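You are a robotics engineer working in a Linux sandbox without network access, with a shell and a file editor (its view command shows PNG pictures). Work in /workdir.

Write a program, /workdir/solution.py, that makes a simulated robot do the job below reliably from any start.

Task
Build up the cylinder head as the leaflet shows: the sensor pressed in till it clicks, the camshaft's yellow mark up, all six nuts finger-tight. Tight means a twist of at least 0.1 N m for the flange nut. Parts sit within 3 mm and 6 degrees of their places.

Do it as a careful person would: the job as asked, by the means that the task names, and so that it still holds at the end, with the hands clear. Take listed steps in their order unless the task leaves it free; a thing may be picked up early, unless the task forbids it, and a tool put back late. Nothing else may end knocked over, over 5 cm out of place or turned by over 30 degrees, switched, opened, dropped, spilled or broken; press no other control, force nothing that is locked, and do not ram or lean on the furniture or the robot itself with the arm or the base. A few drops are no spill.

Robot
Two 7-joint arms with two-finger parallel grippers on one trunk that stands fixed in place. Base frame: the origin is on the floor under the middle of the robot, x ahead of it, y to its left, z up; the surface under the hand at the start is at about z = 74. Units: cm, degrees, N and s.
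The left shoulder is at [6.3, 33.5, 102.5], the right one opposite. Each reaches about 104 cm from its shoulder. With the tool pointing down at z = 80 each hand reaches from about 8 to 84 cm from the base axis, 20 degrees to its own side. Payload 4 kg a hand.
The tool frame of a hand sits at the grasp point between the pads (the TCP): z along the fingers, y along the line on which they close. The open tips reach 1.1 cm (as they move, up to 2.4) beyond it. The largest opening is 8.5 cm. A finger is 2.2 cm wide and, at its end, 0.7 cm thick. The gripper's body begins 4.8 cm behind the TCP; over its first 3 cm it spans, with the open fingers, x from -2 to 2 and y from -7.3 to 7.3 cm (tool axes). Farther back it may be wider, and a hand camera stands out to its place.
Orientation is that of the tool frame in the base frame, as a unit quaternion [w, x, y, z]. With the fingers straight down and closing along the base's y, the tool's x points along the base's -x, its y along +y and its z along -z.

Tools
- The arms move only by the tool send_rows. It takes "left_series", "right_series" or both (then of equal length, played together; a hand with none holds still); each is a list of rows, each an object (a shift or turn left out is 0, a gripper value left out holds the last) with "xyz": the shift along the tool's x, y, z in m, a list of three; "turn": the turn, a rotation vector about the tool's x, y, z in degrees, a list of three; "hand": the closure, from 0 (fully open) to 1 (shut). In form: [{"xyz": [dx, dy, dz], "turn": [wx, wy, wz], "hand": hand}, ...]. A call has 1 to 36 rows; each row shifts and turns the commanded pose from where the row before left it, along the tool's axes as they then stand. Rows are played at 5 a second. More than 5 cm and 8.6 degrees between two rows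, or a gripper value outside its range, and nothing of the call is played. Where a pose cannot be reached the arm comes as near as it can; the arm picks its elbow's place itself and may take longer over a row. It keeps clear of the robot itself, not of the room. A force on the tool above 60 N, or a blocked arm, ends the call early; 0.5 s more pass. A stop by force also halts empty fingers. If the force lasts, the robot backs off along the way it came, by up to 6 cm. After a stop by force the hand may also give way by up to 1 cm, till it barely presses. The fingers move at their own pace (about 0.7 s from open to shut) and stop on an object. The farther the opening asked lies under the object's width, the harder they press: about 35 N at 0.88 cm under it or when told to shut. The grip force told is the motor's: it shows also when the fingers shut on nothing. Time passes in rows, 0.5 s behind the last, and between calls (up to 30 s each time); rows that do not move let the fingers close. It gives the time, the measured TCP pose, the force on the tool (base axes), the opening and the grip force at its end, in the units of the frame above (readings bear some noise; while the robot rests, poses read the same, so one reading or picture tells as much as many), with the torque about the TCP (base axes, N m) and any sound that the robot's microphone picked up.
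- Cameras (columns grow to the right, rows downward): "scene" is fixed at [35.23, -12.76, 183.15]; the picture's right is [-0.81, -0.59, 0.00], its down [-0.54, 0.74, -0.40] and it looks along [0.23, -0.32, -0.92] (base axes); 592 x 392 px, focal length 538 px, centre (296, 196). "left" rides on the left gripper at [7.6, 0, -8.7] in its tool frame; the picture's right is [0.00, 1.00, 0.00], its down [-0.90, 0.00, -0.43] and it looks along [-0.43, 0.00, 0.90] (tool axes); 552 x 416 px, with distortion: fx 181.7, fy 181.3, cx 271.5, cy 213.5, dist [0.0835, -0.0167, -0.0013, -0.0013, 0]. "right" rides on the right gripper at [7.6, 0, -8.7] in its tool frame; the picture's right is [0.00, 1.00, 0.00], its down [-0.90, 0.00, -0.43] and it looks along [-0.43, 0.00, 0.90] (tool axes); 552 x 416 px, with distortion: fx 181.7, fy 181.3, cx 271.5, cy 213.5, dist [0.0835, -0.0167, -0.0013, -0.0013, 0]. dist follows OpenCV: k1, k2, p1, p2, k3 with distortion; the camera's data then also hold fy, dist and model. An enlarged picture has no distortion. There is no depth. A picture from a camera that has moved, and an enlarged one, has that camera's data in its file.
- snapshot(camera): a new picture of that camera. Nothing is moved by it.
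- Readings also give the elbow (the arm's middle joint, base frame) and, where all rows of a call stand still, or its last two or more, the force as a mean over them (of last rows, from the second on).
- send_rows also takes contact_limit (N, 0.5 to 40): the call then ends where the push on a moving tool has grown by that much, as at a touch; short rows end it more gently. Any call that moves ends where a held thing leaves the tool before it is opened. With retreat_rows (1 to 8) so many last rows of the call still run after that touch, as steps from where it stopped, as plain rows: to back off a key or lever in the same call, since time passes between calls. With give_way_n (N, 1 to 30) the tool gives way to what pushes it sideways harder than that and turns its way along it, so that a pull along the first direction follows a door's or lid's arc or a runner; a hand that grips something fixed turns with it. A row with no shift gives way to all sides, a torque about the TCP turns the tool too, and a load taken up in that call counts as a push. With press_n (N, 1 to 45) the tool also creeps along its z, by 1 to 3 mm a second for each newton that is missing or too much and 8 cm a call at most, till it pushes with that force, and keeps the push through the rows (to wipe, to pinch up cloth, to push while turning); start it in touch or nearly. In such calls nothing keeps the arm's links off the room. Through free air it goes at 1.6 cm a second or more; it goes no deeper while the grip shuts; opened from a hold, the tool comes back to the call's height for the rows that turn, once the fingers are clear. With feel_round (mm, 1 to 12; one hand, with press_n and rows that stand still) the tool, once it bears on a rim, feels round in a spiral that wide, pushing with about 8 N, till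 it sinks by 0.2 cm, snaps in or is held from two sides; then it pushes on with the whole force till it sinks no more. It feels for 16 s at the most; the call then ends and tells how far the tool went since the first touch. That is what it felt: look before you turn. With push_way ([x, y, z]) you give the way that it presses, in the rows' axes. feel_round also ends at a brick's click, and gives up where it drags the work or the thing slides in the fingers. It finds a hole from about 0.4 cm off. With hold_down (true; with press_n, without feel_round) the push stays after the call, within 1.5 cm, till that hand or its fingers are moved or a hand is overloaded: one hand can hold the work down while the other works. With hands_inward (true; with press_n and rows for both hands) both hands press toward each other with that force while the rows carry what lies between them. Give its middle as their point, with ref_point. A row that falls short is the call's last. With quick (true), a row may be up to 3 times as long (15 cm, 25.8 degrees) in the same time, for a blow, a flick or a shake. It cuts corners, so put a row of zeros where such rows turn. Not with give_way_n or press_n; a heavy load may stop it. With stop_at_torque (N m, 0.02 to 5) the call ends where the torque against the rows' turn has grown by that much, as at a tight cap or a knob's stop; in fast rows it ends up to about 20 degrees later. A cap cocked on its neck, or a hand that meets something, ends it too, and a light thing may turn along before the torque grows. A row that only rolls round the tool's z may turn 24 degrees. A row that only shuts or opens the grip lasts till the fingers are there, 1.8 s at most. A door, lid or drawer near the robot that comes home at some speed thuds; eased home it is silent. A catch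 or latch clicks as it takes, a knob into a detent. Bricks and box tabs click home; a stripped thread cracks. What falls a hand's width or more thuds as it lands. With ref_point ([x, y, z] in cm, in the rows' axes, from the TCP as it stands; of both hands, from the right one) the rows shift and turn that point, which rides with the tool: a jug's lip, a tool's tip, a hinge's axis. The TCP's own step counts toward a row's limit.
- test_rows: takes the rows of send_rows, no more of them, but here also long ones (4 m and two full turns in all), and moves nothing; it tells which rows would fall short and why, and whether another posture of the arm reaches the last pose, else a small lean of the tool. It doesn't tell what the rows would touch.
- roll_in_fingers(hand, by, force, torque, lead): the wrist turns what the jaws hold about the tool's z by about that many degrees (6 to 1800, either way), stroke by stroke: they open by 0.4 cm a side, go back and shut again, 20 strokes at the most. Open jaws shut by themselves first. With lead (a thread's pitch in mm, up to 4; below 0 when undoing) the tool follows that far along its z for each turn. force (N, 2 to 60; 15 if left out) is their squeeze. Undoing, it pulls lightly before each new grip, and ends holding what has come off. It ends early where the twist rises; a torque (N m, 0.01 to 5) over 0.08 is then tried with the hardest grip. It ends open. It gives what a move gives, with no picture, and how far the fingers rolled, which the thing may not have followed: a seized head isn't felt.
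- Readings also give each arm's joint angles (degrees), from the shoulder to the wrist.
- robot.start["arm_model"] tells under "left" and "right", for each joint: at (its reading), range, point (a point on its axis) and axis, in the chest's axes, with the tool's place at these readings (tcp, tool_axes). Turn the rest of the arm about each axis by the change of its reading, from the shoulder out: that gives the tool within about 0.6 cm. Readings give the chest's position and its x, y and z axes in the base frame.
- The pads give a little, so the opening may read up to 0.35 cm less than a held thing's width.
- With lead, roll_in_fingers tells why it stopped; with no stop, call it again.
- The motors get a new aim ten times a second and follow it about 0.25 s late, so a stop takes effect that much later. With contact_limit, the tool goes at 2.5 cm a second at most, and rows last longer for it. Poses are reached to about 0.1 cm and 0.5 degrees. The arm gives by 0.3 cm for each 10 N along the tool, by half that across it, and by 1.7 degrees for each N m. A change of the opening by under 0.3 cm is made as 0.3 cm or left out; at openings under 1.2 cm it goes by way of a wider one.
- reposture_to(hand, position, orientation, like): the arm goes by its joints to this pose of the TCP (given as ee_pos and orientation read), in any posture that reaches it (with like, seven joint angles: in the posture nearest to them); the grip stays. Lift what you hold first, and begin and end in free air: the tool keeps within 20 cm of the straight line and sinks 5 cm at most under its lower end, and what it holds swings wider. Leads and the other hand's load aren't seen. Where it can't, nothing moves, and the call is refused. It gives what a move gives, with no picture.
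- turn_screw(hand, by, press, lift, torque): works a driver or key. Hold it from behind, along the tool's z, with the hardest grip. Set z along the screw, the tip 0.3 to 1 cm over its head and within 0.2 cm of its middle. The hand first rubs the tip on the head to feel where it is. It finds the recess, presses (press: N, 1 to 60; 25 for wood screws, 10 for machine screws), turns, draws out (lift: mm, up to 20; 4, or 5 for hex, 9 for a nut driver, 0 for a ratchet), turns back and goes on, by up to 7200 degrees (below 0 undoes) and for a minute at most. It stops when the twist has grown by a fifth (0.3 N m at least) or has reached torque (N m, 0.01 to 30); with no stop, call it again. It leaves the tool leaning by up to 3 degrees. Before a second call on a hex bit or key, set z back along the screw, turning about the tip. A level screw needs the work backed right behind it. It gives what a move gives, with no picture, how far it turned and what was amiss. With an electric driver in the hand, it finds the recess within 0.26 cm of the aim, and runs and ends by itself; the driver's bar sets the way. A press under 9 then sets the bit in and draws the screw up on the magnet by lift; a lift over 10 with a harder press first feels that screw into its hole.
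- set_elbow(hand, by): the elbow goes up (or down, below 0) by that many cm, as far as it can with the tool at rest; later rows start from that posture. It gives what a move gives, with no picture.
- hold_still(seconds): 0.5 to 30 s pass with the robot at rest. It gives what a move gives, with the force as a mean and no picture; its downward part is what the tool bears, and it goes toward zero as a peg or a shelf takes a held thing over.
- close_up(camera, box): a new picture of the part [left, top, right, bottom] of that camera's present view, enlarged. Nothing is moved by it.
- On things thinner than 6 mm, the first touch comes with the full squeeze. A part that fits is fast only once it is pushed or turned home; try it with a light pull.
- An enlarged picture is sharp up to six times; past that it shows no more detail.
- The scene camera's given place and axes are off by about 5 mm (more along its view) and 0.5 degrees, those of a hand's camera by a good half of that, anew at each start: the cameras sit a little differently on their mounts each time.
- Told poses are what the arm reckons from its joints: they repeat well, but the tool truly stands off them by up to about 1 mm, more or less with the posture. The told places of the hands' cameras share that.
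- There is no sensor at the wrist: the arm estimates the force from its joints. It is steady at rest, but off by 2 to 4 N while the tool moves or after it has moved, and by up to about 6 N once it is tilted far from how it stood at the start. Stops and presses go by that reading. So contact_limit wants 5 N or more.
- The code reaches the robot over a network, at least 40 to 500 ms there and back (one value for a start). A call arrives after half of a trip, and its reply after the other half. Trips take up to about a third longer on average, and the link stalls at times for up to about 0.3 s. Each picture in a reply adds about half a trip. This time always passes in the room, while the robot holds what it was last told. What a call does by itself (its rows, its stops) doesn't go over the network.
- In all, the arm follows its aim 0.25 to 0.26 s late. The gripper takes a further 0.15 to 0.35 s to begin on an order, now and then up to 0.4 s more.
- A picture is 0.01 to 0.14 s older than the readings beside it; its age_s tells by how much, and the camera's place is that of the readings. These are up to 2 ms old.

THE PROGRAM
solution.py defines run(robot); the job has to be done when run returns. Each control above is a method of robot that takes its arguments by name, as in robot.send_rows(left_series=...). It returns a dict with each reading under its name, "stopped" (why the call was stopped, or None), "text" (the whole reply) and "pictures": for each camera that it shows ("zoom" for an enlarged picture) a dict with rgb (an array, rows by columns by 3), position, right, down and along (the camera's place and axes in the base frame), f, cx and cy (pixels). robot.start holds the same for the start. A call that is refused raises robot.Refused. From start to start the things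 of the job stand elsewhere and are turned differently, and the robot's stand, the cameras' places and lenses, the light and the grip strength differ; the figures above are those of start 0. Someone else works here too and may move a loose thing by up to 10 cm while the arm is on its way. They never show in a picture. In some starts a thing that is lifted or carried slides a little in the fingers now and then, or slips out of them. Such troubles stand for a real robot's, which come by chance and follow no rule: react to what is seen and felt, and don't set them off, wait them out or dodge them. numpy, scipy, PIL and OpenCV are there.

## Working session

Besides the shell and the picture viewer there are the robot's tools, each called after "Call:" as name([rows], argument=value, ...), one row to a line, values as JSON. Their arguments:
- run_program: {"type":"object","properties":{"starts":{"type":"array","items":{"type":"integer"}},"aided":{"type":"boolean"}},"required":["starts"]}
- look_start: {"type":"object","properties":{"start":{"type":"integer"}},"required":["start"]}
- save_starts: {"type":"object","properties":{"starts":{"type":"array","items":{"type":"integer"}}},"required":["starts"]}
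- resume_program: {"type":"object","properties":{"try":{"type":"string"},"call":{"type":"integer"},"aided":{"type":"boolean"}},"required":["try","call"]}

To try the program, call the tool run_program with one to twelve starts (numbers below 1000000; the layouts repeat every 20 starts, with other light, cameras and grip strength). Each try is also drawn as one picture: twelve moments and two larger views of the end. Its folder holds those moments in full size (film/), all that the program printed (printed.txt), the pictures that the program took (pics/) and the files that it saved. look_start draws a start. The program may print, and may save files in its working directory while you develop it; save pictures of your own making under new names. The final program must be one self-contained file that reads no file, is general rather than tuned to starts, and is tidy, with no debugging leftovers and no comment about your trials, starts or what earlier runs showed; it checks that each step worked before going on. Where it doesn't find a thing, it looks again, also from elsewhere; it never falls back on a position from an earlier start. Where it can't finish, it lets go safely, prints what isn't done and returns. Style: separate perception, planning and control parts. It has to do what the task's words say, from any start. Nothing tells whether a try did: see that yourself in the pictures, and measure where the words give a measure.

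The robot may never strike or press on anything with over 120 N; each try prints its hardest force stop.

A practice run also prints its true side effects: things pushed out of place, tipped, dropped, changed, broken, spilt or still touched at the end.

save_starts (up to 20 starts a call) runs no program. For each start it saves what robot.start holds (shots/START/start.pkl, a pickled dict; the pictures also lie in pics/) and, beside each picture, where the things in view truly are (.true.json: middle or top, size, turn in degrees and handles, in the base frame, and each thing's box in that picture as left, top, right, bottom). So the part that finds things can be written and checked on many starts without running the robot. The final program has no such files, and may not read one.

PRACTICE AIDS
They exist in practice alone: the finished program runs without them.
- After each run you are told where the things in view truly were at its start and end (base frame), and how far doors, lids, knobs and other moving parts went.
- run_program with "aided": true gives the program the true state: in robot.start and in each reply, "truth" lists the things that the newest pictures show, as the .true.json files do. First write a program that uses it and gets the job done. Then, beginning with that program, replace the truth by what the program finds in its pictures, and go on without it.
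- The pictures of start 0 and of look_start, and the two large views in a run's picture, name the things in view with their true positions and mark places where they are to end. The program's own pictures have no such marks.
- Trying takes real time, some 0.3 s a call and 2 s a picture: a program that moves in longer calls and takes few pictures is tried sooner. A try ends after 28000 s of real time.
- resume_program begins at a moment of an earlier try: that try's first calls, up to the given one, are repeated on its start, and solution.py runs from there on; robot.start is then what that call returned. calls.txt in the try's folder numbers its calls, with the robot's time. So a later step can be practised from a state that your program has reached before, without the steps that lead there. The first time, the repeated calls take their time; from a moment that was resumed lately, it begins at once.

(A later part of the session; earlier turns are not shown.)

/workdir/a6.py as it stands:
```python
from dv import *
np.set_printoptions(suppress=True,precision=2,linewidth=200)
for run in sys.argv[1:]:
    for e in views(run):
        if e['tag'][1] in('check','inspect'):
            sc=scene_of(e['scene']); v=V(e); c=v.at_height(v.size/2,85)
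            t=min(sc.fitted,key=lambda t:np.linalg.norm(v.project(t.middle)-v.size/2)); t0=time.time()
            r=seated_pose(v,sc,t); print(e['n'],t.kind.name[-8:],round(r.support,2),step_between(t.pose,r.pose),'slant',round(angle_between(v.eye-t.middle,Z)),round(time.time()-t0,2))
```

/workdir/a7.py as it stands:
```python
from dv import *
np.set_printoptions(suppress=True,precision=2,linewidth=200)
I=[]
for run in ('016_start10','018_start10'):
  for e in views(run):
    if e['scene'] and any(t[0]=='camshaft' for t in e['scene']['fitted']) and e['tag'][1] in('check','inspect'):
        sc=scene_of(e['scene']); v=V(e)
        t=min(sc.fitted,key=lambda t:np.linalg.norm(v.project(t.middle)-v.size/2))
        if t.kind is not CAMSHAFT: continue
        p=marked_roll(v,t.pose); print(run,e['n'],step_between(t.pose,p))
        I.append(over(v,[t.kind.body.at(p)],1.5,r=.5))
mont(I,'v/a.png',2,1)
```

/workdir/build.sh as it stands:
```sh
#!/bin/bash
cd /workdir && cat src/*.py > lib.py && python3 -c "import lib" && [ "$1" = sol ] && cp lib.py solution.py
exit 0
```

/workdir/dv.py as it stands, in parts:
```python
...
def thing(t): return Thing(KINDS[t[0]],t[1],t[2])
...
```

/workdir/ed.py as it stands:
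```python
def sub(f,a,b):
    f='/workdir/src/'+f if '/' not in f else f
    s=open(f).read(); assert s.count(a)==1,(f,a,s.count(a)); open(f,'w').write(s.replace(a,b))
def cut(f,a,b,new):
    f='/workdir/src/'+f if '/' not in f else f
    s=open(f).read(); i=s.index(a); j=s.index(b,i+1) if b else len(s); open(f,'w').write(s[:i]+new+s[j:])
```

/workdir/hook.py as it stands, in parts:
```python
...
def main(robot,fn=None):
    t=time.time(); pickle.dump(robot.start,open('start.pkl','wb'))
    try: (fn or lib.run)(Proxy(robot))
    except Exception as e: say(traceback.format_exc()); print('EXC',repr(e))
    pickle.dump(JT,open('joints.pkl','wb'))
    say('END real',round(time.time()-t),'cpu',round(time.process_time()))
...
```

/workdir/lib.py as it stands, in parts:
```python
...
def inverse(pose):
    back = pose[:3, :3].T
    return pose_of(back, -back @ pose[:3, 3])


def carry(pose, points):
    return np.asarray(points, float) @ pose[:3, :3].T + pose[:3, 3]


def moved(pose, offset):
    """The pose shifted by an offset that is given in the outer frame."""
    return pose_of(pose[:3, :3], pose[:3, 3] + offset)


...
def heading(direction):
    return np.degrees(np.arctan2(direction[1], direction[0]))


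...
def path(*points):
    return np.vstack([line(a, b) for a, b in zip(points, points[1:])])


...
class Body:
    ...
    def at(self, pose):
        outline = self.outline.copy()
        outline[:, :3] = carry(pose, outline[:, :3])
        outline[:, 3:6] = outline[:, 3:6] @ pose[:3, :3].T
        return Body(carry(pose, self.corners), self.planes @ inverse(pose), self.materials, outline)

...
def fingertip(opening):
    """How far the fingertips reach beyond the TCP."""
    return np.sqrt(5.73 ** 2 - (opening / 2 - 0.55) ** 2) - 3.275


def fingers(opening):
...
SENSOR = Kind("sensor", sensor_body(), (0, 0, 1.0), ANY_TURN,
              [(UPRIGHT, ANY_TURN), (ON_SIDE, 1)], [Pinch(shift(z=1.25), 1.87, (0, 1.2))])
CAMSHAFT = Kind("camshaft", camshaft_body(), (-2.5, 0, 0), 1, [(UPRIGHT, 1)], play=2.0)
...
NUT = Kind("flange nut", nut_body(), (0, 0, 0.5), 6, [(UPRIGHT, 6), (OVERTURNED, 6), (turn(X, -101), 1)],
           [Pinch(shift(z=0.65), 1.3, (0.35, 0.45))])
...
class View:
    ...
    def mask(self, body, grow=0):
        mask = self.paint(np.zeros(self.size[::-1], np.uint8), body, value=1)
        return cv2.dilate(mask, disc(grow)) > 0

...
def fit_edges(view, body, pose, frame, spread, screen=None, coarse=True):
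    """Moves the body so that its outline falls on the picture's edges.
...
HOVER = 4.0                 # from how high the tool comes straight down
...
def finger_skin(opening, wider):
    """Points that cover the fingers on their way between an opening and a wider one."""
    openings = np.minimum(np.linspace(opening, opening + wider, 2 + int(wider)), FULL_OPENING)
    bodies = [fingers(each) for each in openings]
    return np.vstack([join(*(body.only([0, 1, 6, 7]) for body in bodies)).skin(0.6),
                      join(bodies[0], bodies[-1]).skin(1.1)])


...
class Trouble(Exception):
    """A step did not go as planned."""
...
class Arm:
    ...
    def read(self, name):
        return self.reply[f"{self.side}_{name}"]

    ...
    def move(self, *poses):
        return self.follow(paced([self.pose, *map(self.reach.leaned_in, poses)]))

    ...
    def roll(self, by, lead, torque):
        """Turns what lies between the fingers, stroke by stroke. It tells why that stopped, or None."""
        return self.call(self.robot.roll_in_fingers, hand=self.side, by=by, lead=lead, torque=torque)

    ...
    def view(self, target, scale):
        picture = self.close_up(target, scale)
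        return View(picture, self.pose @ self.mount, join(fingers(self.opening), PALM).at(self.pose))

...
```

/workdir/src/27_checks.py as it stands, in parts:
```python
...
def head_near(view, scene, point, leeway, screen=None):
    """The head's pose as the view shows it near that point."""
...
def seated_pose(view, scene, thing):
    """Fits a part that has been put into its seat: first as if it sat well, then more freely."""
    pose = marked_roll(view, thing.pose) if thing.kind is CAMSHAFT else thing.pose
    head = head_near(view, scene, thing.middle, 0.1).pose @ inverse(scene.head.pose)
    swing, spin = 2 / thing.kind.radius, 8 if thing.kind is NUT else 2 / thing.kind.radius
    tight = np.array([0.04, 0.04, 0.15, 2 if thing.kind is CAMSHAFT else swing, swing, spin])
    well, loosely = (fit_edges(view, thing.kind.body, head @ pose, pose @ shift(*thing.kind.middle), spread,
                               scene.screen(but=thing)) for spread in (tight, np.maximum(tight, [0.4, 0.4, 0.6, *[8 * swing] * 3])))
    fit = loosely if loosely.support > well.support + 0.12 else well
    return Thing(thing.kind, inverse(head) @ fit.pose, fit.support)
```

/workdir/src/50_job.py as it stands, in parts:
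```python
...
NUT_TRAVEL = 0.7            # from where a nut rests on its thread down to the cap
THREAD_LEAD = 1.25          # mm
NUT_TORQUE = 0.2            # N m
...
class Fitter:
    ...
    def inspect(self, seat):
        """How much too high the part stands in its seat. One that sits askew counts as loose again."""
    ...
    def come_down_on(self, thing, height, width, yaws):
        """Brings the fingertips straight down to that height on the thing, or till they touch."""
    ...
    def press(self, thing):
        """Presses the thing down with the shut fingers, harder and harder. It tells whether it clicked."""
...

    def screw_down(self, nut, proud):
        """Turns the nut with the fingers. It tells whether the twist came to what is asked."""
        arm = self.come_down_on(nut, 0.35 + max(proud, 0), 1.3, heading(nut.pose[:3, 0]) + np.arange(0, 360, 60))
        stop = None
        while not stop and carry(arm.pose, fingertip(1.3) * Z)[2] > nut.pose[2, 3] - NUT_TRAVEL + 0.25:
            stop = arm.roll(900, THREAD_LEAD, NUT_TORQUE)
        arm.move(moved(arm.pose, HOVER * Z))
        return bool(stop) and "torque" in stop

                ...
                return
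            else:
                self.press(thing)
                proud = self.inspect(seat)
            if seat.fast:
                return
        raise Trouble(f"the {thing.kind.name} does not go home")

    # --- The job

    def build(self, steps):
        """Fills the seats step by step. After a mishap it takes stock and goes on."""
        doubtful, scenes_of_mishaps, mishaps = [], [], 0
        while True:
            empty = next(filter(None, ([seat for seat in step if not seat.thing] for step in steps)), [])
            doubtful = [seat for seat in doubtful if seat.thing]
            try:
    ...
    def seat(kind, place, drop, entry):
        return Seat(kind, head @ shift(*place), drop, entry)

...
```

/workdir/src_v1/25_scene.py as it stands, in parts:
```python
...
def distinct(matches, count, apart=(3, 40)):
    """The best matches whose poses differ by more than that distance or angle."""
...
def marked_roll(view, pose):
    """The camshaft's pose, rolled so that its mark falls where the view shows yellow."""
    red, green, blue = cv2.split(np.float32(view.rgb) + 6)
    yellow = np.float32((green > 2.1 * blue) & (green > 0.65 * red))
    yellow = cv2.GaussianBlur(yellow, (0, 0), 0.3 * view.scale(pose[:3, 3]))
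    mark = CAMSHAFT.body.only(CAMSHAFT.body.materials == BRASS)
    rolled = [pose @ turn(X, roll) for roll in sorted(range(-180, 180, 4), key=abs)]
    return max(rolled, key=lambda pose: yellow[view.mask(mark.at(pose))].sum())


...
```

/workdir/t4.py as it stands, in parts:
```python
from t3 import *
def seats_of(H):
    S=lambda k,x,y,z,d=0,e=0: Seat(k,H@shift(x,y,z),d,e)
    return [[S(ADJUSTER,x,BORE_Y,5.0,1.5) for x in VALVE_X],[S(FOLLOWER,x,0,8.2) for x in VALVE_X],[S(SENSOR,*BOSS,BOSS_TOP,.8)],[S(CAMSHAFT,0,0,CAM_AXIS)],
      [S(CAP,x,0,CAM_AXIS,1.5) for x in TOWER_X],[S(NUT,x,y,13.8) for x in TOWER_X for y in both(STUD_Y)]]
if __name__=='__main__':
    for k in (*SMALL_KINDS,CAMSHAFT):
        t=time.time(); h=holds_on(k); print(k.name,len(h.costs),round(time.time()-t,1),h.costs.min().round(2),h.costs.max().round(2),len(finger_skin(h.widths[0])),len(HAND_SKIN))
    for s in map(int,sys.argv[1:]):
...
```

View /workdir/v/a.png

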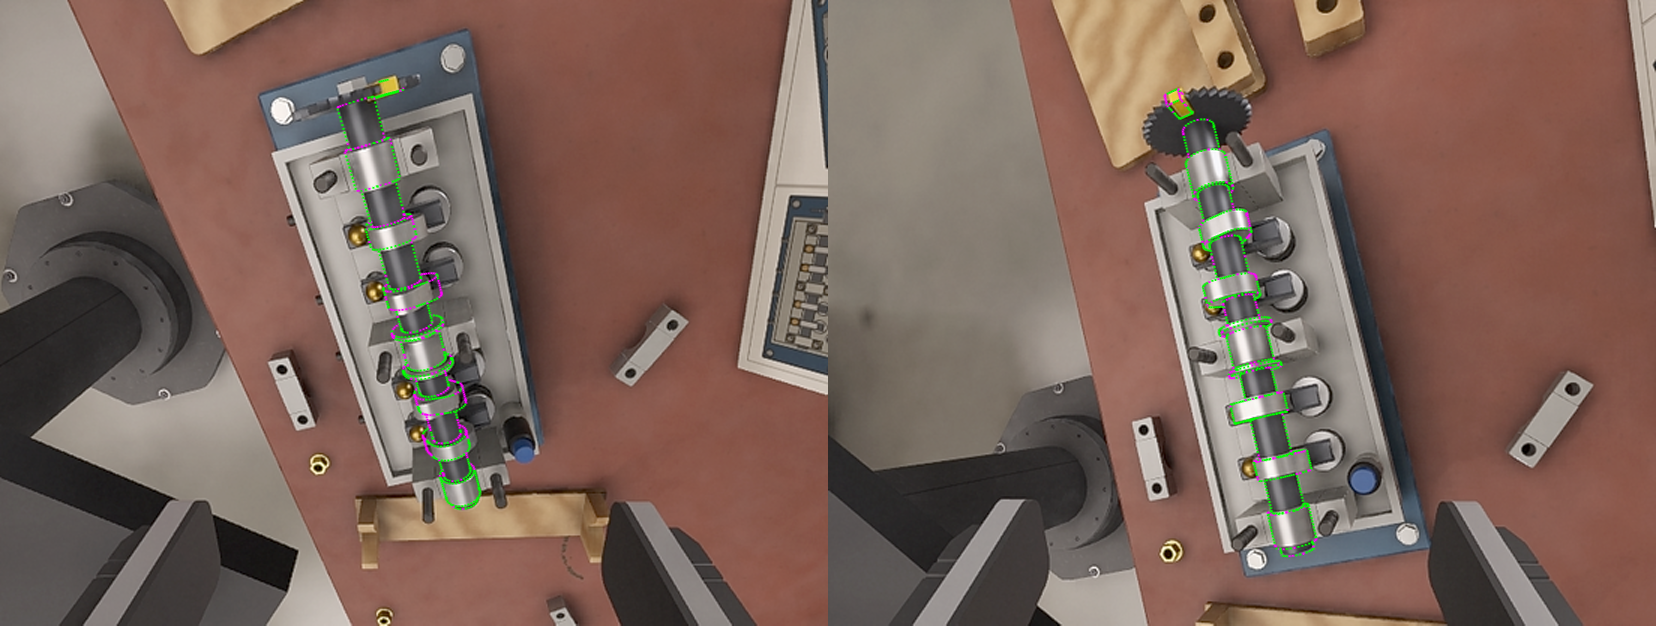

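```bash
cd /workdir; export OMP_NUM_THREADS=1 OPENBLAS_NUM_THREADS=1; python3 - <<'E'
from ed import *
sub('25_scene.py','''    return max(rolled, key=lambda pose: yellow[view.mask(mark.at(pose))].sum())
''','''    matches = distinct([(yellow[view.mask(mark.at(pose))].sum(), pose) for pose in rolled], 2, (3, 50))
    fits = [fit_edges(view, CAMSHAFT.body, pose, pose, (0.1, 0.1, 0.1, 5, 0.3, 0.3), coarse=False)
            for score, pose in matches if score >= 0.5 * matches[0][0]]
    return max(fits, key=lambda fit: fit.support).pose
''')
sub('25_scene.py','''rolled so that its mark falls where the view shows yellow."""''','''rolled so that its mark falls where the view shows yellow and its cams on edges."""''')
sub('27_checks.py','''    pose = marked_roll(view, thing.pose) if thing.kind is CAMSHAFT else thing.pose
    head = head_near(view, scene, thing.middle, 0.1).pose @ inverse(scene.head.pose)
''','''    head = head_near(view, scene, thing.middle, 0.1).pose @ inverse(scene.head.pose)
    pose = marked_roll(view, head @ thing.pose) if thing.kind is CAMSHAFT else head @ thing.pose
''')
sub('27_checks.py','thing.kind.body, head @ pose, pose @ shift','thing.kind.body, pose, pose @ shift')
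E
./build.sh; python3 a7.py; python3 a6.py 016_start10 018_start10 | grep -i camshaft
python3 - <<'E'
import re
s=open('/workdir/t4.py').read()
i=s.index('def seats_of'); j=s.index("if __name__")
s=s[:i]+'seats_of=seats_in\n'+s[j:]
s=s.replace('finger_skin(h.widths[0])','finger_skin(h.widths[0],.7)')
open('/workdir/t4.py','w').write(s)
E
(python3 t4.py 3 20 36 26 > v/o1.txt 2>&1 &  python3 t4.py 32 37 38 27 > v/o2.txt 2>&1; wait); cat v/o1.txt; tail -n +7 v/o2.txt
```

```text
016_start10 218 [  0.1    0.05  -0.07 -35.22  -0.11   0.03]
018_start10 219 [-0.08 -0.03 -0.09  0.23 -0.02 -0.03]
218 camshaft 0.76 [  0.17  -0.04  -0.09 -34.86  -0.12   0.02] slant 18 0.4
219 camshaft 0.75 [-0.02 -0.03 -0.13  0.17 -0.    0.03] slant 18 0.39
lash adjuster 1174 0.2 0.59 1.75 1329 534
roller follower 5728 0.7 0.6 2.41 1330 534
sensor 1214 0.1 0.69 2.06 1272 534
bearing cap 3448 0.4 0.64 2.65 1307 534
flange nut 144 0.0 1.01 1.85 1348 534
camshaft 1152 0.1 1.49 4.82 1272 534
Traceback (most recent call last):
  File "/workdir/t4.py", line 7, in <module>
    sc=survey(s)[0]; st=pickle.load(open(f'shots/{s%20}/start.pkl','rb')); R={a:Reach(st,a) for a in('left','right')}; side='left'; print('==',s)
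       ~~~~~~^^^
  File "/workdir/t3.py", line 6, in survey
    L=logof(s); sc=Scene(Thing(HEAD,B[s][0])); t=time.time()
                                    ~^^^
KeyError: 3
== 32
NONE roller follower [(array([-16.,  -9.,   1.]), array([ 1., -0.,  0.]))]
sensor   [-16.  -1.   2.] [-1. -0.  0.] l 6.17 1.9 49 45 [ 0.88 -0.    3.57] 0.6 False
camshaft [-8. 15.  2.] [-0.1 -0.2  1. ] l 4.91 1.9 13 22 [5.25 0.   1.64] 0.1 False
== 37
NONE lash adjuster [(array([-18.,  -7.,   1.]), array([-1., -0., -0.]))]
sensor   [-42.  -4.   1.] [-1.  0.  0.] l 4.7 1.9 45 45 [-0.88 -0.    3.57] 0.1 False
== 38
NONE lash adjuster []
sensor   [-42.  -5.   1.] [-1.  0. -0.] l 6.76 1.9 30 60 [-0.58 -0.    2.6 ] 0.7 (array([  0. , -12. ,   1.6]), array([ 0., -0.,  1.]))
camshaft [ 2. 17.  2.] [-0.1 -0.2  1. ] r 6.21 1.9 20 7 [-5.25 -0.    1.24] 1.5 (array([22.8,  0.1,  4.1]), array([0., 0., 1.]))
== 27
NONE roller follower []
sensor   [-26. -14.   1.] [-1. -0.  0.] l 6.13 1.9 15 15 [1.21 0.   1.63] 2.9 (array([-30.5,  21.5,   0.9]), array([-1., -0.,  0.]))
```

```bash
cd /workdir; export OMP_NUM_THREADS=1 OPENBLAS_NUM_THREADS=1; python3 - <<'E'
from ed import *
cut('50_job.py','    def screw_down(self','    # --- The job','''    def screw_down(self, nut, bottom):
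        """Turns the nut down to that height with the fingers. It tells whether the twist came to what is asked."""
        arm = self.come_down_on(nut, 0.35, 1.3, heading(nut.pose[:3, 0]) + np.arange(0, 360, 60))
        stop = None
        while not stop and carry(arm.pose, fingertip(1.3) * Z)[2] > bottom + 0.2:
            stop = arm.roll(900, THREAD_LEAD, NUT_TORQUE)
        arm.move(moved(arm.pose, HOVER * Z))
        nut.pose = moved(nut.pose, (bottom - nut.pose[2, 3]) * Z)
        return bool(stop) and "torque" in stop

    def secure(self, seat):
        """Checks a part that has been put in, and presses or screws it home where it has to be."""
        thing, proud = seat.thing, self.inspect(seat)
        for _ in range(3):
            if thing.kind is NUT:
                thing.pose = moved(thing.pose, max(proud, 0) * Z)
                tight = self.screw_down(thing, seat.pose[2, 3] - NUT_TRAVEL)
                proud = self.inspect(seat)
                seat.fast = tight and proud < 0.25
            elif thing.kind is SENSOR:
                clicked = self.press(thing)
                seat.fast = self.inspect(seat) < (0.3 if clicked else 0.12)
            elif proud < 0.25:
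                return
            else:
                self.press(thing)
                proud = self.inspect(seat)
            if seat.fast:
                return
        raise Trouble(f"the {thing.kind.name} does not go home")

''')
E
./build.sh; cat > solution.py <<'E'
import sys; sys.path.insert(0,'/workdir'); import hook
def run(robot): hook.main(robot)
E
cp solution.py stub.py
```

```text
(no output)
```

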